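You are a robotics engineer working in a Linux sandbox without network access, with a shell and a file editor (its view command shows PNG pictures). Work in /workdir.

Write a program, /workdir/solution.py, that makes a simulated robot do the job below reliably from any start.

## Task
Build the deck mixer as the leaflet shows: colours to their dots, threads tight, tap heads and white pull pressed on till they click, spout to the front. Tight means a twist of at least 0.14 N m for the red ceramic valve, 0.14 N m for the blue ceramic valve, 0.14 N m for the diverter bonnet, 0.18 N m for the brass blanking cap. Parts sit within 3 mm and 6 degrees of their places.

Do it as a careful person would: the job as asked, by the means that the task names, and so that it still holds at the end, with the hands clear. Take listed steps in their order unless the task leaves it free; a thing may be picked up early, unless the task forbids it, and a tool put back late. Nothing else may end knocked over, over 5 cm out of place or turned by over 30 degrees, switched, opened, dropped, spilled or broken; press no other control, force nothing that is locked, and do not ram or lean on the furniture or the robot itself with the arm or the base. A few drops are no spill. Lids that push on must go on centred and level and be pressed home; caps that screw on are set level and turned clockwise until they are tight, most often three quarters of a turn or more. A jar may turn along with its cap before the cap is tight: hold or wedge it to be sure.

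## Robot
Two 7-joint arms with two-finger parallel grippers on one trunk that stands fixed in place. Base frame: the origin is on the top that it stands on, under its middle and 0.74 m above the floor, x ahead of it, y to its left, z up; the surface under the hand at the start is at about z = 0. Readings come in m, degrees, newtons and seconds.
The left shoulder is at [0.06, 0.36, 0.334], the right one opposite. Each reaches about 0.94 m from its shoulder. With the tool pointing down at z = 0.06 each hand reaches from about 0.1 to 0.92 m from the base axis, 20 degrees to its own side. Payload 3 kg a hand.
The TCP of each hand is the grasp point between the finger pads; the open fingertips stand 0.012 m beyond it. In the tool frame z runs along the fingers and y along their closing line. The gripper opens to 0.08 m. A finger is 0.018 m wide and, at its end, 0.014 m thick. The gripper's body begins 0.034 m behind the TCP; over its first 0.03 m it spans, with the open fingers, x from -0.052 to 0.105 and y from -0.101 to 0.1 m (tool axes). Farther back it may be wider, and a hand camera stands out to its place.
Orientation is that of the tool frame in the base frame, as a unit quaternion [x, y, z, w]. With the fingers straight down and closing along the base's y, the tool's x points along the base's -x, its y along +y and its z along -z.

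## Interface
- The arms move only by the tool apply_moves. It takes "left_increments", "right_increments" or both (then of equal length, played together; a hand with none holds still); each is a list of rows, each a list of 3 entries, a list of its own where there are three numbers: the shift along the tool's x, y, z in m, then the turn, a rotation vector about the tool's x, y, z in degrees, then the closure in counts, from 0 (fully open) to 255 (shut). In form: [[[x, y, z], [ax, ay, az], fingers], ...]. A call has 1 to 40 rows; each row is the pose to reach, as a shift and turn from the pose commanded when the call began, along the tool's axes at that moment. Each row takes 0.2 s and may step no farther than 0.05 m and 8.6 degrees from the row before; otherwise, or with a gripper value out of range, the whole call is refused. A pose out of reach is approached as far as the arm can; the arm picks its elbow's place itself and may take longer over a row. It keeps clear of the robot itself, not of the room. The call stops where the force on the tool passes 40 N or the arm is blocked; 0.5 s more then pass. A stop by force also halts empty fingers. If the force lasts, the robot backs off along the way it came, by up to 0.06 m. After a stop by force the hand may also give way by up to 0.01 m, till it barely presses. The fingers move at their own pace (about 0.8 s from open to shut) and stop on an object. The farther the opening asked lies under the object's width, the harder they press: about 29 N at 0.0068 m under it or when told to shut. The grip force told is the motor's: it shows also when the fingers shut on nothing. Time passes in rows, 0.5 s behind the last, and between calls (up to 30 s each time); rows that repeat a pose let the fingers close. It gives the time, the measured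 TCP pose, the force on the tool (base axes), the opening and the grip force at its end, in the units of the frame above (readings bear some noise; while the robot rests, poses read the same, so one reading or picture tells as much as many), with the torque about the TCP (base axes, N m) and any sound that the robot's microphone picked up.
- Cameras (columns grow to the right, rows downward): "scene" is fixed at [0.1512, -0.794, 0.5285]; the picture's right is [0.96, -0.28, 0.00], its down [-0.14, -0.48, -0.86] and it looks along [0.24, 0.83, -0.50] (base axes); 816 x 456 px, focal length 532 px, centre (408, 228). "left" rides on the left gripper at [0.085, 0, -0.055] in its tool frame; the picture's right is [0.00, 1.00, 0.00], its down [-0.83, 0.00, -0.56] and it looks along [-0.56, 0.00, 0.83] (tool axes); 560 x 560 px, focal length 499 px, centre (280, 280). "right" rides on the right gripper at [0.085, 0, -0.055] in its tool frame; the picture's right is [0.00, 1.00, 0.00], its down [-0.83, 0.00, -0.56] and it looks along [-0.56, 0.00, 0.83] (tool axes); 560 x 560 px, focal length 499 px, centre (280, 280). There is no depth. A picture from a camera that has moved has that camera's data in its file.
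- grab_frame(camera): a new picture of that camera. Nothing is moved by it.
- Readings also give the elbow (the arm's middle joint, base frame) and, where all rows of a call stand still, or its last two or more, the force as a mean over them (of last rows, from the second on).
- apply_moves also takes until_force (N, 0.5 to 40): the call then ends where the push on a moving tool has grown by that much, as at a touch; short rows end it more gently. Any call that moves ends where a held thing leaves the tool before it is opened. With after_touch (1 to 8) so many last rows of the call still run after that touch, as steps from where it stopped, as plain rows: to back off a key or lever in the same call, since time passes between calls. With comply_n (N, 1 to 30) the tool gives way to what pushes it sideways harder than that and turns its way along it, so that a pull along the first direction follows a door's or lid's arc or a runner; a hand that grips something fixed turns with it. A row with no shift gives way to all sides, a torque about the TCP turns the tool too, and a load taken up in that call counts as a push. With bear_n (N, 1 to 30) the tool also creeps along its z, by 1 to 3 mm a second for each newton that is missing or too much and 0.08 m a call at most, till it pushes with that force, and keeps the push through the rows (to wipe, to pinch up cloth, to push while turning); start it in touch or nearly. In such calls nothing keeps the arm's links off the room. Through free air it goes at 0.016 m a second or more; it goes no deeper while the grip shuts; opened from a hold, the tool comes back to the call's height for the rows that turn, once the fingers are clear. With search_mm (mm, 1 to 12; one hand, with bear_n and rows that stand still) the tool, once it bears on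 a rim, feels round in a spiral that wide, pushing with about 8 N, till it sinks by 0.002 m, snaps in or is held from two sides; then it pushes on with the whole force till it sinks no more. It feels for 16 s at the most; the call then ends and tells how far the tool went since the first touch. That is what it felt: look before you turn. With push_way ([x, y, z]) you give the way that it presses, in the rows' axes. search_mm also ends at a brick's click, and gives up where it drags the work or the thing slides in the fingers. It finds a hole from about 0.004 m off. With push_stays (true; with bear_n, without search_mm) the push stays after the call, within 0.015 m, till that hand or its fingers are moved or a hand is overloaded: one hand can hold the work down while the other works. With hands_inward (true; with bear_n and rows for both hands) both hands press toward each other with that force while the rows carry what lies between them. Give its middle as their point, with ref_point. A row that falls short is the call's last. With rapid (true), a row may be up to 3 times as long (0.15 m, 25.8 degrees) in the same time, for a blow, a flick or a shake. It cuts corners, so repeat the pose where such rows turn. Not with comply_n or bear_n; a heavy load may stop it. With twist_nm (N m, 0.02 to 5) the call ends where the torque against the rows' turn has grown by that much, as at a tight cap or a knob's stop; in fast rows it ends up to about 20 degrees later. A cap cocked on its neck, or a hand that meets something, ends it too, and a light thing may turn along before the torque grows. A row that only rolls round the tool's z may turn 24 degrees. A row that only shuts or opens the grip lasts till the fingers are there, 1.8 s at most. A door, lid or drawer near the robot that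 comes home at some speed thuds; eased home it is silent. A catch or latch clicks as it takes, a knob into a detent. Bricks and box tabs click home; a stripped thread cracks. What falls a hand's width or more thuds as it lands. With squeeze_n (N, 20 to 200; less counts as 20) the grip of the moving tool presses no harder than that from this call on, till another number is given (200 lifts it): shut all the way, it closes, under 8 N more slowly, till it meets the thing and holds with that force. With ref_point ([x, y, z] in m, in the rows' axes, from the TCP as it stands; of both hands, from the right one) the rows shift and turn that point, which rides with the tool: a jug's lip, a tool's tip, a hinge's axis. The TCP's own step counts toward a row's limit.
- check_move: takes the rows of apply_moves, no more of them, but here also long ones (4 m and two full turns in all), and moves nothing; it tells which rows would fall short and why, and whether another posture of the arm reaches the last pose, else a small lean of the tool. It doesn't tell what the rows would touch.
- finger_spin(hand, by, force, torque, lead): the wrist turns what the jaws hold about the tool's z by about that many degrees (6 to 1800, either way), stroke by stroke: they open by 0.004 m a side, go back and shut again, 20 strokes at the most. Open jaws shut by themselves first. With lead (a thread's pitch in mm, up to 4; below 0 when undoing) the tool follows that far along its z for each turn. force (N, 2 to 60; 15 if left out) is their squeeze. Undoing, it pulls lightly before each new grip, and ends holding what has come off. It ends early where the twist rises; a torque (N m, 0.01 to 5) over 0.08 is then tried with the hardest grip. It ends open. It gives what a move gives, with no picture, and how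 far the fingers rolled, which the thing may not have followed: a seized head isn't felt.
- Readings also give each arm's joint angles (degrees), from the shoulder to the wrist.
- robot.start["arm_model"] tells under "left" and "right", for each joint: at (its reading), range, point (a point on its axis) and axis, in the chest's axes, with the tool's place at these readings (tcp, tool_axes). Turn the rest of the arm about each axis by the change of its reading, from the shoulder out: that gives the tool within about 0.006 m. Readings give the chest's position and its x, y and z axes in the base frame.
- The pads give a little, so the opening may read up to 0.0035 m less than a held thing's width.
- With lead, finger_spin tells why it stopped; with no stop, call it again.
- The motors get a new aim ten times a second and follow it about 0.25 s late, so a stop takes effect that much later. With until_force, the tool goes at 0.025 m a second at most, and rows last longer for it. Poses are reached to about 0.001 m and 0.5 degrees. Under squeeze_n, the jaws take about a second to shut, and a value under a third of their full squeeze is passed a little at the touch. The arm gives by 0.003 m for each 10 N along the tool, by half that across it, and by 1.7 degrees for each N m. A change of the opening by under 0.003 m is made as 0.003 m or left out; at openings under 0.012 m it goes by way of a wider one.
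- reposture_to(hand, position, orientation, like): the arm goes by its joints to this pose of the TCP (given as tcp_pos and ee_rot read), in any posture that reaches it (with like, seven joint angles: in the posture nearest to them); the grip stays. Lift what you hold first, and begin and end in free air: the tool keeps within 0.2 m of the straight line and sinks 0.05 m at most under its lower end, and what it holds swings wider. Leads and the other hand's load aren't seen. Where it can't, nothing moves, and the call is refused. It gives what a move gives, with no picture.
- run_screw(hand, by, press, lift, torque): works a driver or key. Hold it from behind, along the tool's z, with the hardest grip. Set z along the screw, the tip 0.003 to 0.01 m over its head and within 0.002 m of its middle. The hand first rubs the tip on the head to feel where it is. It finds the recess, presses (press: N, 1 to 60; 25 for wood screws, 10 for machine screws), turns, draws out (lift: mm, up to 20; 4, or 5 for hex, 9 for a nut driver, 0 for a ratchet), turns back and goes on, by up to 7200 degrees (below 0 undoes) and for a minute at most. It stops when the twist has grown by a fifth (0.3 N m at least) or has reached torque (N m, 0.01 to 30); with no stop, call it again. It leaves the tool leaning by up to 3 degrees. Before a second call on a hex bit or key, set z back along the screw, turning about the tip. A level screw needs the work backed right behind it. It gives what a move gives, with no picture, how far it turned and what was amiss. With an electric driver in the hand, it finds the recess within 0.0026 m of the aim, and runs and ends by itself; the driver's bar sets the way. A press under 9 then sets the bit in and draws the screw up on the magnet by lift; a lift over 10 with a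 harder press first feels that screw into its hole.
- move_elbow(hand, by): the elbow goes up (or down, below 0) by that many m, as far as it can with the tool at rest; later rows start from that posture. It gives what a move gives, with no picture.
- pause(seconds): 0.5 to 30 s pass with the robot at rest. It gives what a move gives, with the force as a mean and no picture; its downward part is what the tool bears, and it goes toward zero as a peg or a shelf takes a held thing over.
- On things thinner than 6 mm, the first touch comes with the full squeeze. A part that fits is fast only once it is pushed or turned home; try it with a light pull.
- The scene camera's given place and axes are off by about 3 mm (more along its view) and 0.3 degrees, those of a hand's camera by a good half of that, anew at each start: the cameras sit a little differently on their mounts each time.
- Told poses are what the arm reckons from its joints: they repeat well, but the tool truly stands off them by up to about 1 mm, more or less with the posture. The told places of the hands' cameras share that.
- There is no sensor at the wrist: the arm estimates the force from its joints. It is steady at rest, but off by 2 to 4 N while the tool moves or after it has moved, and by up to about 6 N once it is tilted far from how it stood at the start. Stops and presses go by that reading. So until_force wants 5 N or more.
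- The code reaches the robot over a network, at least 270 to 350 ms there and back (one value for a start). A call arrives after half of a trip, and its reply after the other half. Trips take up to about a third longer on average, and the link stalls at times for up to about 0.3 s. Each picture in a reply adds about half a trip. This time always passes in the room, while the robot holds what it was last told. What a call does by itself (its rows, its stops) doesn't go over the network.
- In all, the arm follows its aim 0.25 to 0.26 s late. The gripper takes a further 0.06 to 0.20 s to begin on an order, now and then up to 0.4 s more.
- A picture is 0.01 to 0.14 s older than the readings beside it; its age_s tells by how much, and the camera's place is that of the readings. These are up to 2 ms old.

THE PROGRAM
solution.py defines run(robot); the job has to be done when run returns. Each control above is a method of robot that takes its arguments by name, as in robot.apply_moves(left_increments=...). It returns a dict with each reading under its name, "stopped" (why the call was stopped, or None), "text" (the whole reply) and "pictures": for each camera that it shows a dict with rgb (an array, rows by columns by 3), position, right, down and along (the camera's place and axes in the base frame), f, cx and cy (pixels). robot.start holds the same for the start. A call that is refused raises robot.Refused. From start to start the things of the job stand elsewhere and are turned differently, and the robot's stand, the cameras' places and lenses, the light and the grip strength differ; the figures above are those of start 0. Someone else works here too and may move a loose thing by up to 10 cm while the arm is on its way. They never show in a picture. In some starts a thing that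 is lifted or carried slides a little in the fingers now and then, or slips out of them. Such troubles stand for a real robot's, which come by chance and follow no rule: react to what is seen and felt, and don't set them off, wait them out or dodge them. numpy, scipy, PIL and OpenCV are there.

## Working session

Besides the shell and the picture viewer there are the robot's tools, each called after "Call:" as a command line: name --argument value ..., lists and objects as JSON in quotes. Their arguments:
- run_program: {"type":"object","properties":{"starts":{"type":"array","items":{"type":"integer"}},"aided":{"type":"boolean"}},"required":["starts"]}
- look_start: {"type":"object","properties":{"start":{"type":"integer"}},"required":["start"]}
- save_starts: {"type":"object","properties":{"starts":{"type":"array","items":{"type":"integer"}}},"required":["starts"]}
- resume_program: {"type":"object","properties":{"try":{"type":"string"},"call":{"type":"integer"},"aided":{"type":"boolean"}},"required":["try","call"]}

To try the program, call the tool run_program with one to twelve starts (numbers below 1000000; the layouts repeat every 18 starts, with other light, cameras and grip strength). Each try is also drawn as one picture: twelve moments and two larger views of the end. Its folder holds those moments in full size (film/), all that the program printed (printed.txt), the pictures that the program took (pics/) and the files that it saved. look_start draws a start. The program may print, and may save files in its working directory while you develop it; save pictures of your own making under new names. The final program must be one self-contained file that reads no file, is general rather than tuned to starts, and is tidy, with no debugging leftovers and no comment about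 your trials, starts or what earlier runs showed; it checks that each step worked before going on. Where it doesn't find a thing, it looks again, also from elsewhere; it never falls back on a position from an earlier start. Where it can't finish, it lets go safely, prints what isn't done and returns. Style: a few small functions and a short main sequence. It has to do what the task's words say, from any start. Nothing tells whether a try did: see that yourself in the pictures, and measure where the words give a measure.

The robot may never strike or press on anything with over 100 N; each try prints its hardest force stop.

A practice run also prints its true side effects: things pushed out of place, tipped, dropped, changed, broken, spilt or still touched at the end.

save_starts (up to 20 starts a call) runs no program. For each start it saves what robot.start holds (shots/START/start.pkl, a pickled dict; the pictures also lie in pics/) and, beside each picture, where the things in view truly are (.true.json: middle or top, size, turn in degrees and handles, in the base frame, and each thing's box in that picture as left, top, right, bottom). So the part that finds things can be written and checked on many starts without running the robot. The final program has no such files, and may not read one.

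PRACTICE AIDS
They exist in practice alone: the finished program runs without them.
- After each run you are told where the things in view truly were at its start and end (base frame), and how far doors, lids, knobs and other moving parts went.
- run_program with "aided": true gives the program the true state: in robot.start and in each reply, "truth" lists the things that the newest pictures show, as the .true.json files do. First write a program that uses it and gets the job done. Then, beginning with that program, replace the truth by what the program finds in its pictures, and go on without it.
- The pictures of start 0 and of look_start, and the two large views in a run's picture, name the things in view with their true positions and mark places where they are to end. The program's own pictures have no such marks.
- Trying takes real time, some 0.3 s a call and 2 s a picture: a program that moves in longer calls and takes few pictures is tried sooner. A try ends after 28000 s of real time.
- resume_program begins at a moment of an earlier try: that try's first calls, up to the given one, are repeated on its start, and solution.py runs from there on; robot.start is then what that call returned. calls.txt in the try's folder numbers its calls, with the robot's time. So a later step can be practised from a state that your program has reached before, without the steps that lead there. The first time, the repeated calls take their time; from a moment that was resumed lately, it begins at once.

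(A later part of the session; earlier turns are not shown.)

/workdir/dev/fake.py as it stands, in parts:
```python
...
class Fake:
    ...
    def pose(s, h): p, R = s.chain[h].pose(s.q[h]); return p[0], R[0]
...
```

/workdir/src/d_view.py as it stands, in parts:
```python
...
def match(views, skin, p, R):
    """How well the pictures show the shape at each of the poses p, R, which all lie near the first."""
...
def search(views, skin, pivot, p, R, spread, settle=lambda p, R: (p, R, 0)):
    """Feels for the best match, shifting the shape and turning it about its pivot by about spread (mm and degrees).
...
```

View /workdir/runs/028_start126/film.png

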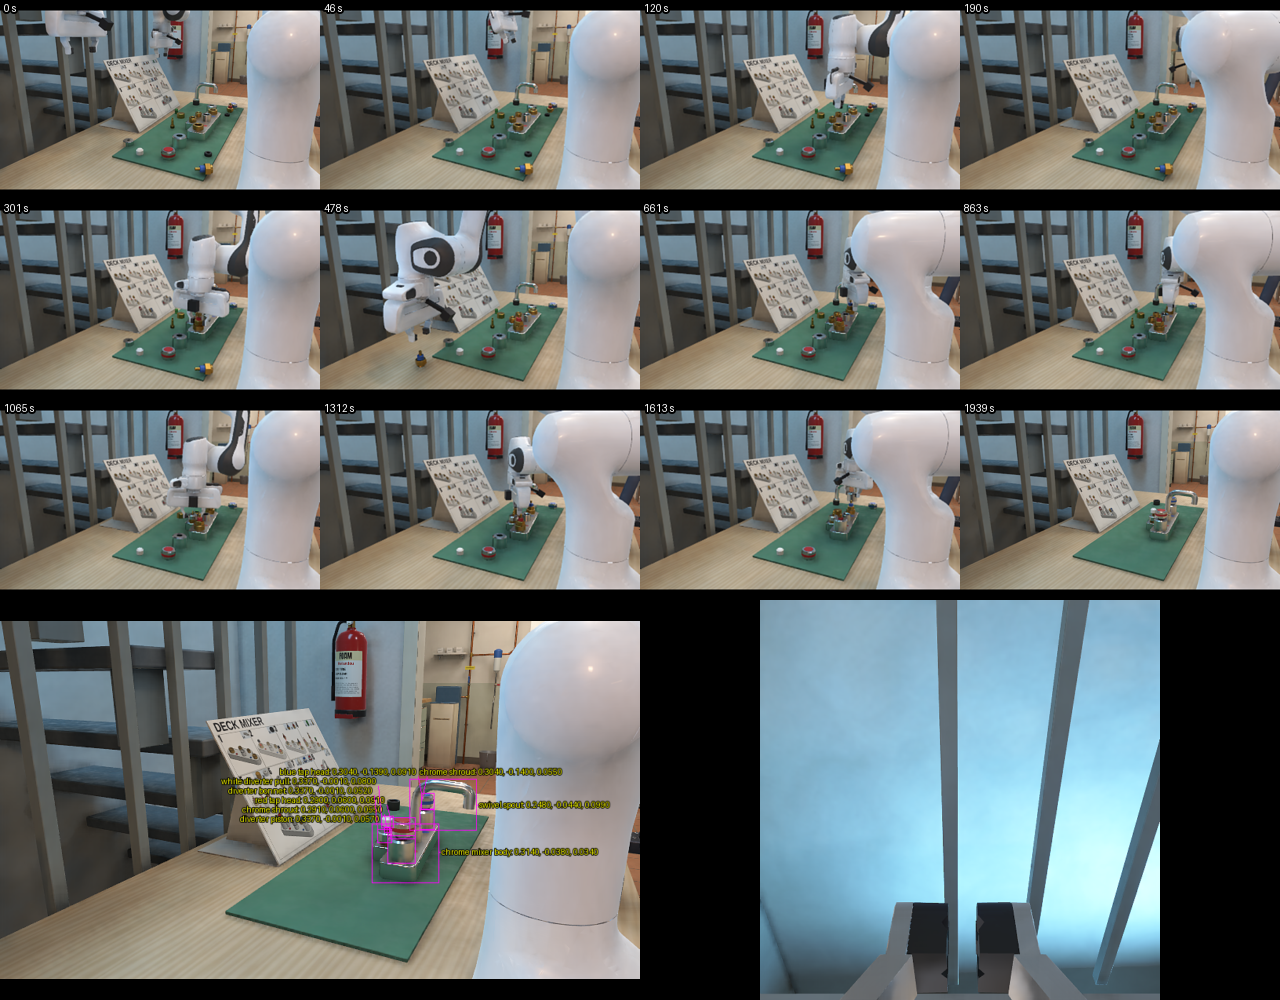

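```bash
cd /workdir; tail -qn1 runs/028*/trace.txt; grep -A3 -E "^[0-9]" /tmp/mon.txt | awk '/agent/{if($6>m)m=$6} END{print "max rss", m}'; grep Mem /tmp/mon.txt | awk '{if($3>m)m=$3} END{print "max used", m}'; sed -n 1,135p runs/028_start126/trace.txt | cut -c1-230
```

```text
END clock 1938.9 calls 982 pics 111 cpu 114 real 2664
END clock 2206.0 calls 1098 pics 166 cpu 216 real 2620
END clock 2258.6 calls 1121 pics 183 cpu 227 real 2720
END clock 2113.1 calls 1059 pics 132 cpu 197 real 2750
max rss 361444
max used 1562
carry_out 0 black seat seal@(0, 100) t0
  take_stock black seat seal@(0, 100) t0
    survey t0
       mat [341.7248 -37.7716   0.    ] yaw -0.52
       body [296.5027 -37.3105   0.    ] yaw -0.59
       leaflet [504.7414 -93.9827   0.    ] yaw 0.37
       <chrome shroud foot [ 325.2 -237.7    6. ] mid [ 325.2 -237.7   24.5] tilt 0.0 hd 0>
       <chrome shroud foot [328.5 162.7   6. ] mid [328.5 162.7  24.5] tilt 0.0 hd 0>
       <blue tap head foot [ 248.8 -357.2    6. ] mid [ 248.8 -357.2   19.5] tilt 0.0 hd 0>
       <red tap head foot [329.1 247.6   6. ] mid [329.1 247.6  19.5] tilt 0.0 hd 0>
       <swivel spout foot [ 435.4 -342.4    6.6] mid [ 433.4 -342.3   42.6] tilt 3.3 hd -0>
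       <brass blanking cap foot [ 429.6 -110.2    6. ] mid [ 429.6 -110.2   16.4] tilt 0.0 hd 0>
       <diverter bonnet foot [482.9 223.6   6. ] mid [482.9 223.6  14.1] tilt 0.0 hd 0>
       <blue ceramic valve foot [193.1 276.6  19.6] mid [213.2 286.8  20.3] tilt 88.3 hd 27>
       <white diverter pull foot [414.9 266.4   6. ] mid [414.9 266.4  15. ] tilt 0.0 hd 0>
       <red ceramic valve foot [ 248.6 -287.5    6. ] mid [ 248.6 -287.5   28.5] tilt 0.0 hd 0>
       <black seat seal foot [227.2 185.6   6. ] mid [227.2 185.6  11. ] tilt 0.0 hd 0>
       <black seat seal foot [ 250.  -222.2    6. ] mid [ 250.  -222.2   11. ] tilt 0.0 hd 0>
       <green check valve foot [ 467.3 -154.1    6. ] mid [ 467.3 -154.1   18. ] tilt 0.0 hd 0>
       <diverter piston foot [412.3  23.5   6. ] mid [412.3  23.5  27.5] tilt 0.0 hd 0>
       cameras [array([-0.2071, -0.6913,  1.3152]), array([ 0.9147, -0.2881,  0.514 ])]
  place black seat seal@(0, 100) t69
    fetch black seat seal@(0, 100) t69
      fitting_costs -> {'left': 36.1237, 'right': 1.0} cpu 0.8
      take <black seat seal foot [227.2 185.6   6. ] mid [227.2 185.6  11. ] tilt 0.0 hd 0> {'left': 36.1237, 'right': 1.0} t69
        reach -> <c1 right p [227.2 185.6  23. ] yaw 90 lean 0> [ 68.  27.   4. 122.  -3.  31. -15.] cpu 0.7
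            pic 16 t105 [('black seat seal', [228.0, 186.0, 11.0], [0.006, 0.016], 30.0, 0), ('chrome mixer body', [313.0, -37.0, 34.0], [0.006, 0.061], -91.0, 0)]
          met 0.72
          met 0.72
          met 0.52
          met 0.44
        seen_closely -> <black seat seal foot [228.1 185.4   6. ] mid [228.1 185.4  11. ] tilt 0.0 hd 0> cpu 0.2
              t110 r apply {'until_force': 10} [228.  185.3  23.6] yaw 90.2 F [-0.7 -0.8  1.8] Tz 0.16 w 0.036 g 0.1  
        close_in -> 0.0006 cpu 0.0
            t112 r apply {'squeeze_n': 30} [228.  185.2  23.6] yaw 90.2 F [-0.7 -0.7  2.1] Tz 0.18 w 0.0205 g 33.4  
            pic 17 t114 [('black seat seal', [228.0, 186.0, 70.0], [0.065, 0.075], 30.0, 0), ('chrome mixer body', [313.0, -37.0, 34.0], [0.006, 0.061], -91.0, 0)]
        check_grip right t114
            met 0.68
            met 0.70
            met 0.68
            met 0.69
          in_fingers -> <black seat seal foot [-0.7  0.6 18.3] mid [-0.7  0.6 13.3] tilt 180.0 hd -180> cpu 0.1
      take -> right cpu 1.0
    fetch -> right cpu 1.9
    insert right black seat seal@(0, 100) t114
      reach -> <c0 right p [296.8  62.1  69.5] yaw 0 lean 0> [ 67.  10.  -6. 141.   2.  29.  60.] cpu 0.2
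          pic 18 t121 [('black seat seal', [297.0, 63.0, 117.0], [0.112, 0.122], -60.0, 0), ('chrome mixer body', [313.0, -37.0, 34.0], [0.006, 0.061], -91.0, 0)]
      check_grip right t121
          met 0.70
          met 0.70
          met 0.70
          met 0.70
        in_fingers -> <black seat seal foot [-1.5  0.  18.4] mid [-1.5  0.  13.4] tilt 180.0 hd -180> cpu 0.1
      check_body right t121
            pic 19 t121 [('black seat seal', [297.0, 63.0, 117.0], [0.112, 0.122], -60.0, 0), ('chrome mixer body', [313.0, -37.0, 34.0], [0.006, 0.061], -91.0, 0)]
        relocate_body -> True body [297.2554 -37.4291   0.2954] yaw -0.69 met 0.76 cpu 0.1
          t127 r apply {'until_force': 12} [297.6  61.6  76. ] yaw -0.2 F [ 2.4 -1.2  2. ] Tz 0.27 w 0.0205 g 33.5  
          t130 r apply {'until_force': 8} [296.9  62.7  63.7] yaw -0.2 F [-0.1 -0.8  3. ] Tz 0.15 w 0.0198 g 33.0  
    inspect right black seat seal@(0, 100) 36 t134
          pic 20 t134 [('black seat seal', [298.0, 63.0, 41.0], [0.036, 0.046], -68.0, 0), ('chrome mixer body', [313.0, -37.0, 34.0], [0.006, 0.061], -91.0, 0)]
      on_site 1 views black seat seal@(0, 100) t134
        relocate_body -> True body [297.4667 -37.5436   0.3837] yaw -0.63 met 0.76 cpu 0.1
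        colour_share -> 1.0 met 0.68 cpu 0.1
        colour_share -> 1.0 met 0.68 cpu 0.0
        colour_share -> 0.8193 met 0.42 cpu 0.0
        colour_share -> 0.8326 met 0.47 cpu 0.0
      on_site -> <black seat seal foot [ -0.  100.2  34.9] mid [  0.1 100.2  39.9] tilt 1.6 hd -19> cpu 0.2
    inspect -> <black seat seal foot [ -0.  100.2  34.9] mid [  0.1 100.2  39.9] tilt 1.6 hd -19> cpu 0.2
  drive_home black seat seal@(0, 100) t134
carry_out -> True cpu 35.3
carry_out 1 black seat seal@(0, -100) t134
  place black seat seal@(0, -100) t134
    fetch black seat seal@(0, -100) t134
      fitting_costs -> {'left': 1.0, 'right': 135.3722} cpu 1.2
      take <black seat seal foot [ 250.  -222.2    6. ] mid [ 250.  -222.2   11. ] tilt 0.0 hd 0> {'left': 1.0, 'right': 135.3722} t134
        reach -> <c1 left p [ 250.  -222.2   23. ] yaw -135 lean 0> [ 59.  33.  13. 113. -12.  36. -55.] cpu 0.5
            pic 21 t152 [('black seat seal', [250.0, -221.0, 11.0], [0.006, 0.016], -91.0, 0), ('chrome mixer body', [313.0, -37.0, 34.0], [0.006, 0.061], -91.0, 0)]
          met 0.72
          met 0.71
          met 0.52
          met 0.40
        seen_closely -> <black seat seal foot [ 248.1 -220.3    6. ] mid [ 248.1 -220.3   11. ] tilt 0.0 hd 0> cpu 0.3
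              t156 l apply {'until_force': 10} [ 248.2 -219.9   23.5] yaw -135.0 F [-0.2 -0.9  0.7] Tz 0.12 w 0.0363 g 0.1  
        close_in -> 0.0006 cpu 0.0
            t158 l apply {'squeeze_n': 30} [ 248.2 -219.9   23.6] yaw -135.0 F [-0.4 -0.8  1.1] Tz 0.13 w 0.0211 g 33.0  
            pic 22 t160 [('black seat seal', [248.0, -220.0, 71.0], [0.066, 0.076], -91.0, 0), ('chrome mixer body', [313.0, -37.0, 34.0], [0.006, 0.061], -91.0, 0)]
        check_grip left t160
            met 0.71
            met 0.71
            met 0.69
            met 0.69
          in_fingers -> <black seat seal foot [-0.2 -1.6 16.8] mid [-0.2 -1.6 11.8] tilt 179.9 hd 180> cpu 0.1
      take -> left cpu 0.9
    fetch -> left cpu 2.1
    insert left black seat seal@(0, -100) t160
      reach -> <c0 left p [ 296.1 -135.9   69.9] yaw -0 lean 0> [ 68.  18.  -3. 128.   2.  34.  63.] cpu 0.2
          pic 23 t169 [('black seat seal', [296.0, -136.0, 118.0], [0.113, 0.123], 44.0, 0), ('chrome mixer body', [313.0, -37.0, 34.0], [0.006, 0.061], -91.0, 0)]
      check_grip left t169
          met 0.72
          met 0.72
          met 0.71
          met 0.71
        in_fingers -> <black seat seal foot [-0.  -0.  16.7] mid [-0.  -0.  11.7] tilt 179.9 hd 180> cpu 0.1
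      check_body left t169
            pic 24 t169 [('black seat seal', [296.0, -136.0, 118.0], [0.113, 0.123], 44.0, 0), ('chrome mixer body', [313.0, -37.0, 34.0], [0.006, 0.061], -91.0, 0)]
        relocate_body -> True body [296.7907 -36.5532   0.1775] yaw -0.50 met 0.84 cpu 0.1
          t175 l apply {'until_force': 12} [ 295.7 -136.4   73.9] yaw -0.2 F [-1.6 -1.7  0.1] Tz 0.05 w 0.0211 g 33.2  
          t177 l apply {'until_force': 8} [ 295.8 -136.9   64.5] yaw 0.2 F [-2.  -2.3  1.1] Tz -0.07 w 0.0211 g 32.6  
    inspect left black seat seal@(0, -100) 36 t181
          pic 25 t181 [('black seat seal', [296.0, -137.0, 41.0], [0.036, 0.046], 44.0, 0), ('chrome mixer body', [313.0, -37.0, 34.0], [0.006, 0.061], -91.0, 0)]
      on_site 1 views black seat seal@(0, -100) t181
        relocate_body -> True body [296.81   -36.723    0.1885] yaw -0.51 met 0.82 cpu 0.1
        colour_share -> 0.9829 met 0.76 cpu 0.1
        colour_share -> 0.9769 met 0.73 cpu 0.0
        colour_share -> 0.6803 met 0.43 cpu 0.0
        colour_share -> 0.6384 met 0.45 cpu 0.0
      on_site -> <black seat seal foot [   0.6 -100.2   35. ] mid [   0.6 -100.3   40. ] tilt 0.2 hd -47> cpu 0.3
    inspect -> <black seat seal foot [   0.6 -100.2   35. ] mid [   0.6 -100.3   40. ] tilt 0.2 hd -47> cpu 0.3
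  drive_home black seat seal@(0, -100) t181
carry_out -> True cpu 2.7
carry_out 2 red ceramic valve@(0, 100) t181
  place red ceramic valve@(0, 100) t181
    fetch red ceramic valve@(0, 100) t181
      fitting_costs -> {'left': 6.7595, 'right': 1.0} cpu 0.6
      take <red ceramic valve foot [ 248.6 -287.5    6. ] mid [ 248.6 -287.5   28.5] tilt 0.0 hd 0> {'left': 6.7595, 'right': 1.0} t181
        reach -> <c7 left p [ 248.6 -287.5   41. ] yaw -165 lean 0> [ 37.  50.  44.  95. -42.  53. -67.] cpu 1.4
            pic 26 t193 [('red ceramic valve', [249.0, -286.0, 29.0], [0.006, 0.051], -91.0, 0), ('chrome mixer body', [313.0, -37.0, 34.0], [0.006, 0.061], -91.0, 0)]
          met 0.72
          met 0.72
        seen_closely -> <red ceramic valve foot [ 247.3 -284.8    6. ] mid [ 247.3 -284.8   28.5] tilt 0.0 hd 0> cpu 0.2
              t198 l apply {'until_force': 10} [ 247.8 -284.9   41.2] yaw -164.9 F [-1.3 -0.9  0.3] Tz 0.26 w 0.0429 g 0.1  
        close_in -> 0.0005 cpu 0.0
            t200 l apply {'squeeze_n': 30} [ 247.9 -284.9   41.4] yaw -164.9 F [-1.  -1.   0.7] Tz 0.26 w 0.0172 g 33.2  
            pic 27 t202 [('red ceramic valve', [248.0, -284.0, 88.0], [0.065, 0.111], -90.0, 2), ('chrome mixer body', [313.0, -37.0, 34.0], [0.006, 0.061], -91.0, 0)]
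        check_grip left t202
```

```bash
cd /workdir; cat > dev/screws.sh <<'EOF'
for f in "$@"; do echo "== $f"; python3 - $f <<'PY'
import sys, re
on = False
for l in open(sys.argv[1] + '/trace.txt'):
    s = l.strip()
    if s.startswith('screw ') and '->' not in s: on = True; print(s); line = ''; prev = None
    elif on and (s.startswith('screw ->') or s.startswith('!! screw')): on = False; print('   ', line, s)
    elif on:
        m = re.search(r"(twist_nm|squeeze_n).*yaw (\S+) F.*Tz (\S+) w (\S+) g (\S+)\s*(\w*)", s)
        if m and m[1] == 'squeeze_n': prev = m
        elif m: line += ' [%.0f %s>%s w%.1f/%.1f%s]' % ((float(prev[2]) - float(m[2])) % 360, prev[3], m[3], float(prev[4]) * 1000, float(m[4]) * 1000, ' S' if m[6] else '')
        elif s.startswith('twist_borne'): line += ' B=' + s.split()[2][:5]
        elif s.startswith('pic'):
            b = re.search(r"body', (\[.*?\]), \[.*?\], (\S+),", s); line += ' body %s %s' % (b[1], b[2]) if b else ''
        elif s.startswith('reach'): line += s[8:]
PY
done
EOF
sh dev/screws.sh runs/028_start12[6789]
```

```text
== runs/028_start126
screw red ceramic valve@(0, 100) t223
     <c2 right p [296.7  63.4  69.5] yaw 78 lean 0> [ 51.  10.   9. 141.  -3.  29. -15.] cpu 5.5 body [313.0, -37.0, 34.0] -91.0 [120 0.19>0.11 w29.0/29.0] [120 0.05>-0.01 w29.0/26.7] [120 -0.1>-0.02 w26.7/26.7] [120 0.09>0.03 w26.7/26.7] [119 0.02>0.12 w26.7/26.7] [120 0.02>0.05 w26.7/26.7] [120 0.05>0.02 w26.7/26.7] [120 0.0>0.03 w26.7/26.7] [108 0.08>0.11 w26.7/26.7 S] B=0.6 [4 0.37>0.22 w26.7/27.7 S] B=0.536 screw -> right cpu 5.8
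screw blue ceramic valve@(0, -100) t512
     <c2 left p [ 295.5 -136.4   69.3] yaw 36 lean 0> [ 68.  18.  -4. 128.   2.  34.  99.] cpu 3.8 body [313.0, -37.0, 34.0] -91.0 [121 0.07>-0.2 w30.4/30.4] [120 0.02>0.02 w30.4/30.4] [120 0.17>0.09 w29.0/26.7] [121 -0.06>0.01 w29.4/26.7] [120 -0.1>0.2 w26.7/26.7] B=0.1 [120 0.11>-0.06 w26.7/26.7] [38 -0.03>-0.15 w26.1/0.0 S] !! screw TROUBLE stopped in row 6 (left hand): the held thing left the tool; the commanded pose is now the measured one
screw blue ceramic valve@(0, -100) t633
     <c2 left p [ 301.7 -138.5   68.5] yaw 36 lean 0> [ 72.  19.  -8. 126.   4.  35.  98.] cpu 4.1 body [319.0, -38.0, 34.0] -86.0 [120 0.08>-0.01 w26.7/26.7] [120 0.13>-0.04 w29.4/26.7] [120 -0.09>0.14 w26.7/26.7] B=0.042 [120 0.11>0.2 w26.7/26.7] [120 -0.05>-0.11 w26.7/26.7] [120 0.05>-0.09 w26.7/26.7] [17 -0.03>-0.01 w26.7/26.7 S] B=0.068 [102 -0.08>0.01 w26.7/26.7] [119 0.24>0.22 w26.7/26.7] [28 -0.14>0.17 w26.4/26.4 S] B=0.002 [92 0.2>-0.03 w26.4/26.4] [120 0.01>0.19 w26.7/26.7] B=0.158 [120 0.14>-0.02 w26.7/26.7] [24 -0.04>-0.11 w27.1/26.7 S] B=0.006 [96 0.09>0.21 w26.7/26.7] [22 -0.02>-0.05 w26.4/26.7 S] B=0.262 [0 0.1>0.07 w27.1/27.4 S] B=0.528 screw -> left cpu 4.7
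screw diverter bonnet@(42, 36) t1040
     <c5 right p [340.4  -0.6  64.7] yaw 108 lean 0> [ 39.   7.  13. 146.  -4.  26. -53.] cpu 3.9 body [318.0, -38.0, 34.0] -86.0 [120 0.23>0.17 w34.7/34.7] [120 0.12>0.12 w34.7/34.7] [120 0.15>0.13 w34.7/34.7] [120 0.12>0.24 w34.7/34.7] [120 0.09>0.15 w34.7/34.7] [120 0.05>0.05 w34.7/34.7] [120 0.11>0.18 w34.7/34.7] [120 0.17>0.1 w34.7/34.7] [120 0.07>0.26 w34.7/34.7] B=0.256 [1 0.0>0.23 w34.7/34.7 S] B=0.308 screw -> right cpu 4.3
screw brass blanking cap@(42, -36) t1250
     <c3 left p [343.  -73.3  65.9] yaw 30 lean 0> [ 59.  15.  -2. 134.   1.  31.  86.] cpu 3.6 body [315.0, -38.0, 34.0] -86.0 [107 -0.02>0.06 w33.7/33.7 S] B=0.062 [73 -0.09>0.07 w33.7/33.7] [49 -0.12>0.17 w33.7/33.7 S] B=0.076 [71 0.01>-0.1 w33.3/33.3] [120 -0.09>-0.09 w33.3/33.3] [120 -0.09>-0.24 w33.3/33.3] [120 0.06>-0.06 w33.3/33.3] [120 0.03>-0.03 w33.3/33.3] [120 -0.08>-0.02 w33.3/33.3] [120 -0.02>0.08 w33.3/33.3] [120 0.01>0.07 w33.3/33.3] [27 0.06>0.15 w33.3/33.0 S] B=0.16 [11 -0.06>0.12 w33.0/33.3 S] B=0.218 [4 0.08>0.12 w33.3/33.7 S] B=0.176 [16 -0.04>-0.19 w33.7/32.7 S] B=0.242 [4 -0.01>0.01 w33.0/33.0 S] B=0.258 screw -> left cpu 4.1
== runs/028_start127
screw red ceramic valve@(0, 100) t369
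     <c2 left p [306.9  18.4  69.1] yaw 42 lean 0> [ 45.   2.   8. 152.  -1.  26.  96.] cpu 3.2 body [323.0, -82.0, 34.0] -90.0 [120 0.19>0.24 w30.0/30.0] [120 0.15>0.06 w29.6/29.6] [120 0.01>0.02 w29.6/29.6] [120 -0.04>0.12 w29.6/29.6] [120 -0.05>0.09 w29.6/29.6] [120 0.08>-0.04 w29.6/29.6] [120 0.1>0.05 w29.6/29.6] [120 0.06>0.14 w29.6/29.3] [116 0.08>0.14 w29.3/29.3 S] B=0.406 [1 0.11>0.11 w29.3/29.6 S] B=0.516 screw -> left cpu 3.4
screw blue ceramic valve@(0, -100) t970
     <c2 left p [ 308.1 -180.9   68.9] yaw 36 lean 0> [ 73.  25.  -8. 118.   5.  38.  97.] cpu 3.8 body [323.0, -82.0, 34.0] -90.0 [120 0.12>0.12 w29.6/29.6] [120 -0.01>-0.08 w29.6/29.6] [120 0.03>-0.1 w29.6/29.3] [120 0.1>0.02 w29.3/29.3] [120 -0.06>-0.02 w29.3/28.9] [120 -0.04>-0.07 w28.9/28.9] [120 0.11>0.05 w28.9/26.5] [120 0.02>0.1 w26.5/26.5] [120 0.06>0.16 w26.5/26.5] [9 0.0>0.03 w26.5/26.5 S] B=0.214 [12 0.13>0.16 w27.7/26.9 S] B=0.51 screw -> left cpu 4.2
screw diverter bonnet@(42, 36) t1258
     <c4 right p [348.4 -44.7  64.4] yaw 102 lean 0> [ 16.   4.  31. 151.  -5.  25. -51.] cpu 3.5 body [323.0, -82.0, 34.0] -90.0 [120 0.1>0.1 w35.5/35.5] [120 0.1>0.17 w35.5/35.5] [120 0.06>0.08 w35.5/35.5] [120 0.06>-0.02 w35.5/35.5] [120 0.07>0.0 w35.5/35.5] [120 -0.01>0.13 w35.5/35.1] [120 0.23>0.01 w35.1/35.1] [120 0.14>0.05 w35.1/35.1] [119 0.08>0.1 w35.1/35.1 S] B=0.318 [3 0.01>0.03 w35.1/35.5 S] B=0.17 [4 -0.13>-0.08 w35.5/34.7 S] B=0.068 [17 -0.03>-0.06 w35.1/34.3 S] B=0.368 screw -> right cpu 3.9
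screw brass blanking cap@(42, -36) t1514
     <c4 left p [ 349.  -117.2   66.4] yaw 24 lean 0> [ 62.  20.  -3. 126.   2.  35.  81.] cpu 3.4 body [323.0, -82.0, 34.0] -90.0 [120 0.1>-0.09 w33.5/33.5] [120 -0.03>0.0 w33.5/33.5] [119 0.0>0.01 w33.5/33.5] [120 -0.1>-0.1 w33.5/33.5] [120 0.01>0.05 w33.5/33.5] [120 0.05>0.09 w33.5/33.5] [120 0.02>0.02 w33.5/33.5] [120 0.1>0.01 w33.5/33.5] [120 0.01>0.09 w33.5/33.5] [21 -0.05>-0.19 w33.5/32.8 S] B=0.248 [5 -0.09>0.03 w33.1/33.1 S] B=0.094 [39 0.1>-0.11 w33.1/33.1 S] B=0.178 [3 -0.04>-0.02 w32.8/32.8 S] B=0.458 screw -> left cpu 3.9
== runs/028_start128
screw red ceramic valve@(0, 100) t302
     <c2 left p [296.5   7.7  69.1] yaw 42 lean 0> [ 62.   2.  -6. 152.   1.  26.  97.] cpu 3.9 body [314.0, -93.0, 34.0] -89.0 [120 0.0>-0.19 w29.4/26.6] [119 -0.01>0.03 w26.6/26.6] [120 -0.06>0.07 w26.6/26.6] [120 -0.02>-0.06 w26.6/26.6] [120 0.02>-0.12 w26.6/26.6] [121 -0.03>-0.02 w30.2/26.6] [120 -0.04>-0.18 w29.9/26.6] [120 -0.08>0.05 w26.6/26.6] [120 -0.04>0.03 w26.5/26.5] [17 0.0>0.03 w26.5/26.5 S] B=0.542 [2 0.19>0.23 w26.6/27.2 S] B=0.502 screw -> left cpu 4.2
screw blue ceramic valve@(0, -100) t651
     <c3 left p [ 298.5 -189.4   69.6] yaw 30 lean 0> [ 73.  25.  -7. 117.   5.  38.  93.] cpu 3.9 body [314.0, -91.0, 34.0] -90.0 [120 -0.02>-0.05 w29.2/29.2] [120 0.06>0.04 w29.2/28.8] [120 -0.07>-0.12 w28.3/26.6] [120 -0.07>-0.06 w26.6/26.6] [120 -0.07>-0.01 w26.6/26.6] [120 -0.13>-0.03 w26.6/26.6] [121 -0.02>-0.09 w26.5/26.5] [120 -0.04>0.0 w30.0/26.5] [120 -0.02>-0.06 w27.7/26.6] [46 -0.06>-0.33 w26.5/26.5 S] B=0.51 [2 -0.27>0.14 w26.6/26.6 S] B=0.532 screw -> left cpu 4.3
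screw diverter bonnet@(42, 36) t954
     <c4 right p [340.4 -49.2  64.6] yaw 102 lean 0> [ 37.   2.  11. 153.  -1.  25. -53.] cpu 3.3 body [315.0, -85.0, 34.0] -90.0 [120 0.11>0.06 w35.6/35.6] [120 -0.1>-0.04 w35.6/35.6] [120 0.09>0.08 w35.5/34.6] [120 -0.05>-0.07 w34.6/34.6] [120 0.01>0.12 w34.6/34.6] [120 -0.05>0.02 w35.0/34.6] [120 0.09>-0.05 w34.6/34.4] [120 -0.03>0.03 w35.3/34.7] [120 0.12>0.05 w34.6/34.6] [33 -0.06>-0.12 w34.6/34.6 S] B=0.216 [86 -0.07>-0.07 w35.0/35.5] [84 0.08>-0.04 w35.5/35.5 S] B=0.166 [19 0.0>-0.14 w35.4/34.6 S] B=0.414 screw -> right cpu 3.8
screw brass blanking cap@(42, -36) t1212
     <c4 left p [ 340.3 -120.9   66.6] yaw 24 lean 0> [ 66.  20.  -6. 126.   4.  35.  81.] cpu 3.7 body [315.0, -86.0, 34.0] -90.0 [120 -0.01>0.04 w32.8/32.8] [24 -0.23>-0.16 w32.9/32.9 S] B=0.044 [96 -0.06>0.01 w33.4/33.2] [120 -0.09>0.05 w33.4/33.2] [120 -0.13>-0.09 w33.4/33.2] [120 -0.06>-0.1 w33.2/33.2] [121 -0.07>-0.07 w33.1/33.1] [120 -0.19>-0.05 w33.1/33.1] [120 -0.15>-0.05 w33.0/33.0] [120 -0.12>0.08 w32.9/32.8] B=0.138 [120 0.03>0.05 w33.4/33.6] [46 -0.02>-0.06 w33.5/32.8 S] B=0.252 [6 -0.1>-0.1 w33.0/32.9 S] B=0.224 screw -> left cpu 4.1
== runs/028_start129
screw red ceramic valve@(0, 100) t374
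     <c2 left p [299.8 -95.2  68.6] yaw 36 lean 0> [ 71.  14.  -8. 135.   4.  31.  95.] cpu 3.2 body [316.0, -195.0, 34.0] -90.0 [120 -0.01>-0.04 w30.1/30.1] [120 -0.14>-0.18 w30.1/29.9] [120 -0.05>0.04 w30.1/29.7] [121 -0.09>-0.08 w29.7/26.4] [120 -0.06>-0.12 w26.4/26.4] [120 -0.04>-0.12 w27.7/26.6] [121 -0.03>-0.04 w26.6/26.6] [120 -0.19>-0.04 w26.6/26.6] [120 -0.12>-0.04 w26.6/26.6] [120 0.07>-0.19 w26.6/26.6] [22 -0.17>0.12 w28.2/26.8 S] B=0.432 [2 0.17>0.2 w26.4/27.1 S] B=0.656 screw -> left cpu 3.5
screw blue ceramic valve@(0, -100) t727
     <c5 left p [ 298.9 -298.6   68.4] yaw 12 lean 0> [ 44.  46.  32.  89. -28.  54.  98.] cpu 5.8 body [317.0, -199.0, 34.0] -91.0 [120 0.0>0.06 w30.4/30.1] [120 -0.15>-0.17 w29.7/29.7] [27 -0.35>-0.11 w29.5/29.5 S] B=0.058 [93 -0.08>0.02 w28.4/28.2] [120 -0.03>-0.21 w28.2/26.4] [120 -0.17>-0.14 w26.4/26.4] [120 -0.21>-0.25 w26.4/26.4] [120 -0.2>-0.16 w26.6/26.6] [120 -0.02>-0.08 w26.6/26.6] [104 0.03>-0.08 w26.6/26.8 S] B=0.544 [0 -0.06>0.0 w26.6/26.8 S] B=0.568 screw -> left cpu 6.2
screw diverter bonnet@(42, 36) t1025
     <c14 left p [ 343.5 -163.1   64. ] yaw -78 lean 0> [ 55.  25.   7. 118.  -5.  37. -13.] cpu 3.8 body [318.0, -198.0, 34.0] -91.0 [120 0.03>-0.14 w35.0/35.0] [56 -0.22>-0.08 w35.0/35.0 S] B=0.038 [52 -0.24>-0.05 w35.0/34.5 S] B=-0.00 [72 -0.12>-0.09 w35.2/35.2] [120 -0.02>-0.02 w35.4/35.2] [120 -0.13>0.02 w35.4/34.5] [120 -0.04>-0.05 w34.5/34.5] [120 -0.2>-0.14 w34.5/34.5] [120 -0.02>-0.05 w34.5/34.5] [120 -0.18>-0.17 w34.5/34.5] [119 -0.01>-0.11 w34.3/34.3 S] B=0.568 [2 -0.09>-0.17 w34.5/35.0 S] B=0.334 screw -> left cpu 4.3
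screw brass blanking cap@(42, -36) t1274
     <c4 left p [ 344.4 -234.1   67.2] yaw 18 lean 0> [ 73.  34. -10. 102.   8.  45.  78.] cpu 4.1 body [321.0, -196.0, 34.0] -93.0 [120 0.07>0.07 w33.0/33.0] [120 -0.09>-0.17 w33.0/33.0] [120 -0.06>-0.23 w33.0/33.0] [120 -0.12>0.05 w33.0/33.0] B=0.018 [120 -0.19>-0.15 w33.4/33.4] [120 -0.1>-0.17 w33.4/33.4] [120 -0.18>-0.21 w33.4/33.4] [64 -0.31>0.0 w33.4/33.4 S] B=0.034 [116 -0.14>-0.07 w33.4/33.4] [62 -0.15>-0.11 w33.7/33.7 S] B=0.12 [22 -0.03>-0.05 w33.4/33.0 S] B=0.144 [7 -0.16>-0.26 w33.0/33.0 S] B=0.158 [38 -0.06>-0.09 w33.0/33.0 S] B=0.23 [3 -0.21>-0.16 w33.0/32.8 S] B=0.284 screw -> left cpu 4.7
```

```bash
cd /workdir; cat > dev/tr.sh <<'EOF'
# tr.sh run from to : trace between two clock times, without the small print
awk -v a=$2 -v b=$3 '{ if (match($0, / t[0-9]+( |$)/)) t = substr($0, RSTART + 2, RLENGTH - 2) + 0; if (t >= a && t <= b) print }' runs/$1/trace.txt | grep -v -E "^ *met |colour_share|check_grip|check_body|close_in|on_site [0-9]" | sed -E "s/chrome mixer body/B/; s/ cpu [0-9.]+//; s/ apply//; s/  +/ /g; s/the commanded pose.*//" | cut -c1-${4:-210}
EOF
sh dev/tr.sh 028_start126 490 660 | grep -v "twist_nm\|squeeze_n" ; sh dev/tr.sh 028_start126 555 625 | grep  "twist_nm\|squeeze_n"; grep -n "" runs/028_start126/calls.txt | awk -F: '$1>1' | awk '{print}' | grep -E " (5[89][0-9]|6[012][0-9])\.[0-9] ?s" | head -30
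```

```text
 pic 39 t500 [('blue ceramic valve', [296.0, -138.0, 137.0], [0.115, 0.16], 13.0, 0), ('B', [313.0, -37.0, 34.0], [0.006, 0.061], -91.0, 0)]
 in_fingers -> <blue ceramic valve foot [ 0.8 0.1 34.3] mid [ 0.6 0.1 11.8] tilt 179.6 hd 174>
 pic 40 t500 [('blue ceramic valve', [296.0, -138.0, 138.0], [0.115, 0.16], 13.0, 0), ('B', [313.0, -37.0, 34.0], [0.006, 0.061], -91.0, 0)]
 relocate_body -> True body [296.3655 -36.5636 0.203 ] yaw -0.45 met 0.81
 t506 l {'until_force': 12} [ 295.9 -136.6 91.4] yaw 15.3 F [ 0. -1.6 -0.7] Tz 0.12 w 0.0172 g 33.1 
 t508 l {'until_force': 8} [ 296. -136.4 85.9] yaw 15.3 F [-0.3 1.1 -0.1] Tz 0.0 w 0.0172 g 33.0 stopped in row 5 (left hand): the force on the tool changed by as much as was asked; 
 inspect left blue ceramic valve@(0, -100) 51 t512
 pic 41 t512 [('blue ceramic valve', [295.0, -137.0, 73.0], [0.051, 0.096], 12.0, 0), ('B', [313.0, -37.0, 34.0], [0.006, 0.061], -91.0, 0)]
 relocate_body -> True body [296.3277 -36.366 0.3084] yaw -0.49 met 0.82
 on_site -> <blue ceramic valve foot [ -0.1 -100. 50.6] mid [ 0.1 -100. 73.1] tilt 0.6 hd 4>
 inspect -> <blue ceramic valve foot [ -0.1 -100. 50.6] mid [ 0.1 -100. 73.1] tilt 0.6 hd 4>
 drive_home blue ceramic valve@(0, -100) t512
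 screw blue ceramic valve@(0, -100) t512
 reach -> <c2 left p [ 295.5 -136.4 69.3] yaw 36 lean 0> [ 68. 18. -4. 128. 2. 34. 99.]
 pic 42 t522 [('blue ceramic valve', [295.0, -137.0, 73.0], [0.051, 0.096], 12.0, 0), ('B', [313.0, -37.0, 34.0], [0.006, 0.061], -91.0, 0)]
 relocate_body -> True body [296.5991 -36.1455 0.1976] yaw -0.45 met 0.78
 t527 l {'until_force': 10} [ 296.7 -136.6 66.3] yaw 36.0 F [-1.1 -0.5 -1.1] Tz 0.09 w 0.037 g 0.1 
 twist_borne -> 0.1
 !! screw TROUBLE stopped in row 6 (left hand): the held thing left the tool; 
 !! drive_home TROUBLE stopped in row 6 (left hand): the held thing left the tool; 
 free_hands t620
 take_stock blue ceramic valve@(0, -100) t627
 reach -> <c0 left p [ 295.8 -136.1 91.2] yaw -0 lean 0> [ 59. 16. 6. 128. -3. 37. 67.]
 inspect left blue ceramic valve@(0, -100) 51 t633
 pic 43 t633 [('blue ceramic valve', [310.0, -139.0, 72.0], [0.049, 0.094], -27.0, 0), ('B', [319.0, -38.0, 34.0], [0.006, 0.061], -86.0, 0)]
 relocate_body -> True body [302.8841 -38.5189 -0.4682] yaw -0.69 met 0.45
 on_site -> <blue ceramic valve foot [ 8.5 -100.1 49.2] mid [ 8.9 -100.1 71.7] tilt 1.0 hd -5>
 inspect -> <blue ceramic valve foot [ 8.5 -100.1 49.2] mid [ 8.9 -100.1 71.7] tilt 1.0 hd -5>
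 drive_home blue ceramic valve@(0, -100) t633
 screw blue ceramic valve@(0, -100) t633
 reach -> <c2 left p [ 301.7 -138.5 68.5] yaw 36 lean 0> [ 72. 19. -8. 126. 4. 35. 98.]
 pic 44 t644 [('blue ceramic valve', [310.0, -139.0, 72.0], [0.049, 0.094], -27.0, 0), ('B', [319.0, -38.0, 34.0], [0.006, 0.061], -86.0, 0)]
 relocate_body -> True body [302.7807 -38.0096 0.1541] yaw 0.78 met 0.47
 t648 l {'until_force': 10} [ 303.4 -138.2 65.9] yaw 36.0 F [-0.2 -0.4 0.1] Tz 0.1 w 0.037 g 0.0 
 t557 l {'twist_nm': 0.3} [ 294. -137.8 66.9] yaw -83.5 F [ -7.1 -17.3 -0.8] Tz 0.09 w 0.0267 g 19.2 
 t565 l {'squeeze_n': 24} [ 298.9 -128.8 64.7] yaw 36.7 F [-4. 5.9 -0.4] Tz -0.06 w 0.0294 g 19.1 
 t569 l {'twist_nm': 0.3} [ 296.6 -135.3 65.3] yaw -84.2 F [ -5.6 -14.5 0.3] Tz 0.01 w 0.0267 g 20.0 
 t577 l {'squeeze_n': 24} [ 294.7 -128.8 65.8] yaw 36.1 F [-10.7 10.1 2.9] Tz -0.1 w 0.0267 g 19.3 
 t583 l {'twist_nm': 0.3} [ 296.5 -127.8 65.4] yaw -83.5 F [-6.4 12.1 0.8] Tz 0.2 w 0.0267 g 20.5 
 t604 l {'squeeze_n': 24} [ 295.9 -137. 66.4] yaw 36.7 F [-5. 7.5 0.9] Tz 0.11 w 0.0267 g 19.7 
 t609 l {'twist_nm': 0.3} [ 300.7 -133.4 65.8] yaw -83.5 F [ 4.4 17.7 0.7] Tz -0.06 w 0.0267 g 19.9 
 t617 l {'squeeze_n': 24} [ 290.8 -144.3 68.9] yaw 35.5 F [-4.7 -5.3 0.7] Tz -0.03 w 0.0261 g 19.6 
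 t620 l {'twist_nm': 0.3} [ 285.4 -141.7 68. ] yaw -2.8 F [-3.4 0.8 0.8] Tz -0.15 w 0.0 g 25.5 stopped in row 6 (left hand): the held thing left the tool; 
280:280 582.9 s apply_moves
281:281 584.2 s apply_moves
282:282 585.5 s apply_moves
283:283 586.8 s apply_moves
284:284 588.0 s apply_moves
285:285 589.2 s apply_moves
286:286 591.5 s apply_moves
287:287 592.5 s apply_moves
288:288 593.6 s apply_moves
289:289 594.7 s apply_moves
290:290 595.8 s apply_moves
291:291 596.8 s apply_moves
292:292 598.1 s apply_moves
293:293 602.2 s apply_moves
294:294 604.5 s apply_moves
295:295 608.9 s apply_moves
296:296 610.8 s apply_moves
297:297 614.8 s apply_moves
298:298 616.7 s apply_moves
299:299 620.0 s apply_moves
300:300 621.7 s apply_moves
301:301 624.1 s apply_moves
302:302 626.6 s apply_moves
303:303 627.7 s apply_moves
304:304 628.7 s apply_moves
```

```bash
cd /workdir; sh dev/tr.sh 028_start126 526 560 | grep  "twist_nm\|squeeze_n" | cut -c1-120; echo; sh dev/tr.sh 028_start126 645 720 | grep  "twist_nm\|squeeze_n" | cut -c1-120; echo; sh dev/tr.sh 028_start126 230 300 | grep  "twist_nm\|squeeze_n" | cut -c1-120;  echo; sh dev/tr.sh 028_start128 660 780 | grep  "twist_nm\|squeeze_n" | cut -c1-120; sed -n 262,280p runs/028_start126/calls.txt
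```

```text
 t529 l {'squeeze_n': 24} [ 296.3 -135.9 66. ] yaw 36.0 F [-2.8 2.5 0.3] Tz 0.07 w 0.0304 g 21.6 
 t533 l {'twist_nm': 0.3} [ 295.1 -137.6 65.8] yaw -84.6 F [-2.7 -7.4 -0.8] Tz -0.2 w 0.0304 g 21.5 
 t541 l {'squeeze_n': 24} [ 297.2 -135.1 66.9] yaw 36.1 F [-0.6 0.2 -1.5] Tz 0.02 w 0.0304 g 21.6 
 t545 l {'twist_nm': 0.3} [ 295.3 -138.3 66.5] yaw -83.8 F [ -1.7 -12.5 -0.2] Tz 0.02 w 0.0304 g 21.9 
 t553 l {'squeeze_n': 24} [ 298.6 -133.8 67. ] yaw 36.6 F [ 0.8 -4.1 -1. ] Tz 0.17 w 0.029 g 22.1 
 t557 l {'twist_nm': 0.3} [ 294. -137.8 66.9] yaw -83.5 F [ -7.1 -17.3 -0.8] Tz 0.09 w 0.0267 g 19.2 

 t651 l {'squeeze_n': 24} [ 304.5 -140.2 66.8] yaw 36.0 F [ 2. -5.9 0. ] Tz 0.08 w 0.0267 g 19.9 
 t655 l {'twist_nm': 0.3} [ 307.2 -134.5 66.4] yaw -83.5 F [5.1 8.1 1.4] Tz -0.01 w 0.0267 g 20.0 
 t663 l {'squeeze_n': 24} [ 300.6 -142.6 66. ] yaw 35.9 F [ 1.4 -4. -0.2] Tz 0.13 w 0.0294 g 18.6 
 t667 l {'twist_nm': 0.3} [ 301.4 -138.7 64.5] yaw -84.3 F [-0.8 7.2 -0.6] Tz -0.04 w 0.0267 g 18.4 
 t675 l {'squeeze_n': 24} [ 303.4 -142. 68. ] yaw 35.6 F [ 1. -4.1 -0.3] Tz -0.09 w 0.0267 g 19.9 
 t680 l {'twist_nm': 0.3} [ 301.4 -145.8 67.9] yaw -84.2 F [ -3.9 -13.5 -0.4] Tz 0.14 w 0.0267 g 20.0 
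 t701 l {'squeeze_n': 24} [ 308.2 -135. 66.4] yaw 35.9 F [ 3.5 -6.4 0.6] Tz 0.11 w 0.0267 g 19.7 
 t705 l {'twist_nm': 0.3} [ 301.9 -137.5 66.2] yaw -83.8 F [ -8.9 -12.1 -0.1] Tz 0.2 w 0.0267 g 20.2 
 t714 l {'squeeze_n': 24} [ 306.5 -129.4 64.5] yaw 36.3 F [-5.5 13.8 0.5] Tz -0.05 w 0.0267 g 19.4 
 t718 l {'twist_nm': 0.3} [ 304.8 -134.6 64.5] yaw -84.0 F [-8.9 1. 0.4] Tz -0.11 w 0.0267 g 19.4 

 t252 r {'squeeze_n': 24} [297.6 62.6 66.7] yaw 77.9 F [ 0.3 -0.9 0.8] Tz 0.19 w 0.029 g 19.6 
 t257 r {'twist_nm': 0.3} [297.8 62.4 66.2] yaw -42.1 F [-1.8 -1. 1.5] Tz 0.11 w 0.029 g 19.9 
 t264 r {'squeeze_n': 24} [297.6 63.2 66.4] yaw 78.1 F [ 2.3 0.6 -0.2] Tz 0.05 w 0.029 g 19.5 
 t269 r {'twist_nm': 0.3} [296.5 63.5 65.9] yaw -42.1 F [ 0.4 -1.9 0.2] Tz -0.01 w 0.0267 g 19.7 
 t278 r {'squeeze_n': 24} [297.1 62.6 66.3] yaw 78.0 F [ 0.2 -2.7 1.4] Tz -0.1 w 0.0267 g 19.9 
 t284 r {'twist_nm': 0.3} [297.3 62.6 66.1] yaw -42.2 F [ 0.7 -4. -0.6] Tz -0.02 w 0.0267 g 19.9 
 t292 r {'squeeze_n': 24} [297.2 62.9 66.5] yaw 77.5 F [ 0.8 -0.1 -0.1] Tz 0.09 w 0.0267 g 20.0 
 t296 r {'twist_nm': 0.3} [297.4 62.5 65.9] yaw -42.5 F [ 0.4 -4.2 0.4] Tz 0.03 w 0.0267 g 19.9 

 t669 l {'squeeze_n': 24} [ 298.3 -189.7 67.2] yaw 30.0 F [1.8 0.6 0.3] Tz -0.02 w 0.0292 g 20.9 
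 t674 l {'twist_nm': 0.3} [ 298.3 -189.6 66.8] yaw -90.2 F [ 0.2 -0.3 0.3] Tz -0.05 w 0.0292 g 20.7 
 t682 l {'squeeze_n': 24} [ 299. -189.6 66.9] yaw 29.9 F [ 0.6 0.9 -1.7] Tz 0.06 w 0.0292 g 21.1 
 t686 l {'twist_nm': 0.3} [ 298.5 -189.6 66.4] yaw -90.2 F [-1.6 -2.6 -0.2] Tz 0.04 w 0.0288 g 19.7 
 t693 l {'squeeze_n': 24} [ 298.4 -189.7 66.7] yaw 30.2 F [ 0.8 -0.4 -1.5] Tz -0.07 w 0.0283 g 20.9 
 t698 l {'twist_nm': 0.3} [ 298.5 -189.2 66.3] yaw -90.1 F [ 2.4 -0.4 -2.1] Tz -0.12 w 0.0266 g 21.4 
 t706 l {'squeeze_n': 24} [ 298.7 -189.6 66.8] yaw 30.1 F [ 0.7 1.4 -1.2] Tz -0.07 w 0.0266 g 21.4 
 t711 l {'twist_nm': 0.3} [ 298.5 -189.7 66.3] yaw -89.8 F [ 0.4 -1.8 -4.4] Tz -0.06 w 0.0266 g 21.2 
 t719 l {'squeeze_n': 24} [ 299.3 -189.1 66.9] yaw 30.1 F [-0.4 0.2 0. ] Tz -0.07 w 0.0266 g 21.0 
 t724 l {'twist_nm': 0.3} [ 298.3 -190.5 66.7] yaw -90.3 F [ 0.4 -4.7 0.8] Tz -0.01 w 0.0266 g 21.1 
 t732 l {'squeeze_n': 24} [ 300. -188.4 67.4] yaw 30.1 F [ 2. -2.3 -0.5] Tz -0.13 w 0.0266 g 21.1 
 t736 l {'twist_nm': 0.3} [ 298.3 -191.2 66.8] yaw -89.5 F [ 0.3 -6. -0.2] Tz -0.03 w 0.0266 g 21.2 
 t744 l {'squeeze_n': 24} [ 300.2 -187.6 68. ] yaw 30.5 F [ 1.6 -1.1 -1.7] Tz -0.02 w 0.0265 g 20.6 
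 t748 l {'twist_nm': 0.3} [ 297.4 -191.1 67.7] yaw -90.2 F [ -2. -10.6 -0.8] Tz -0.09 w 0.0265 g 21.1 
 t756 l {'squeeze_n': 24} [ 302.2 -185.8 67.5] yaw 29.8 F [ 0.7 -0.5 0.4] Tz -0.04 w 0.03 g 20.4 
 t760 l {'twist_nm': 0.3} [ 296.8 -188.7 67. ] yaw -90.2 F [ -3.8 -10.1 -1. ] Tz 0.0 w 0.0265 g 20.8 
 t768 l {'squeeze_n': 24} [ 303. -184.2 65.8] yaw 30.1 F [0.1 4.2 0. ] Tz -0.02 w 0.0277 g 20.2 
 t772 l {'twist_nm': 0.3} [ 299.5 -189.8 65.7] yaw -90.2 F [-5.4 -9.6 -0.1] Tz -0.06 w 0.0266 g 20.7 
 t780 l {'squeeze_n': 24} [ 302. -183.3 66.6] yaw 30.4 F [-1. 3.8 -1.6] Tz -0.06 w 0.0265 g 21.2 
262 526.7 s apply_moves
263 528.6 s apply_moves
264 532.6 s apply_moves
265 534.5 s apply_moves
266 538.6 s apply_moves
267 540.9 s apply_moves
268 545.2 s apply_moves
269 547.1 s apply_moves
270 551.1 s apply_moves
271 553.0 s apply_moves
272 557.2 s apply_moves
273 559.1 s apply_moves
274 563.0 s apply_moves
275 564.8 s apply_moves
276 568.9 s apply_moves
277 570.8 s apply_moves
278 574.9 s apply_moves
279 577.0 s apply_moves
280 582.9 s apply_moves
```

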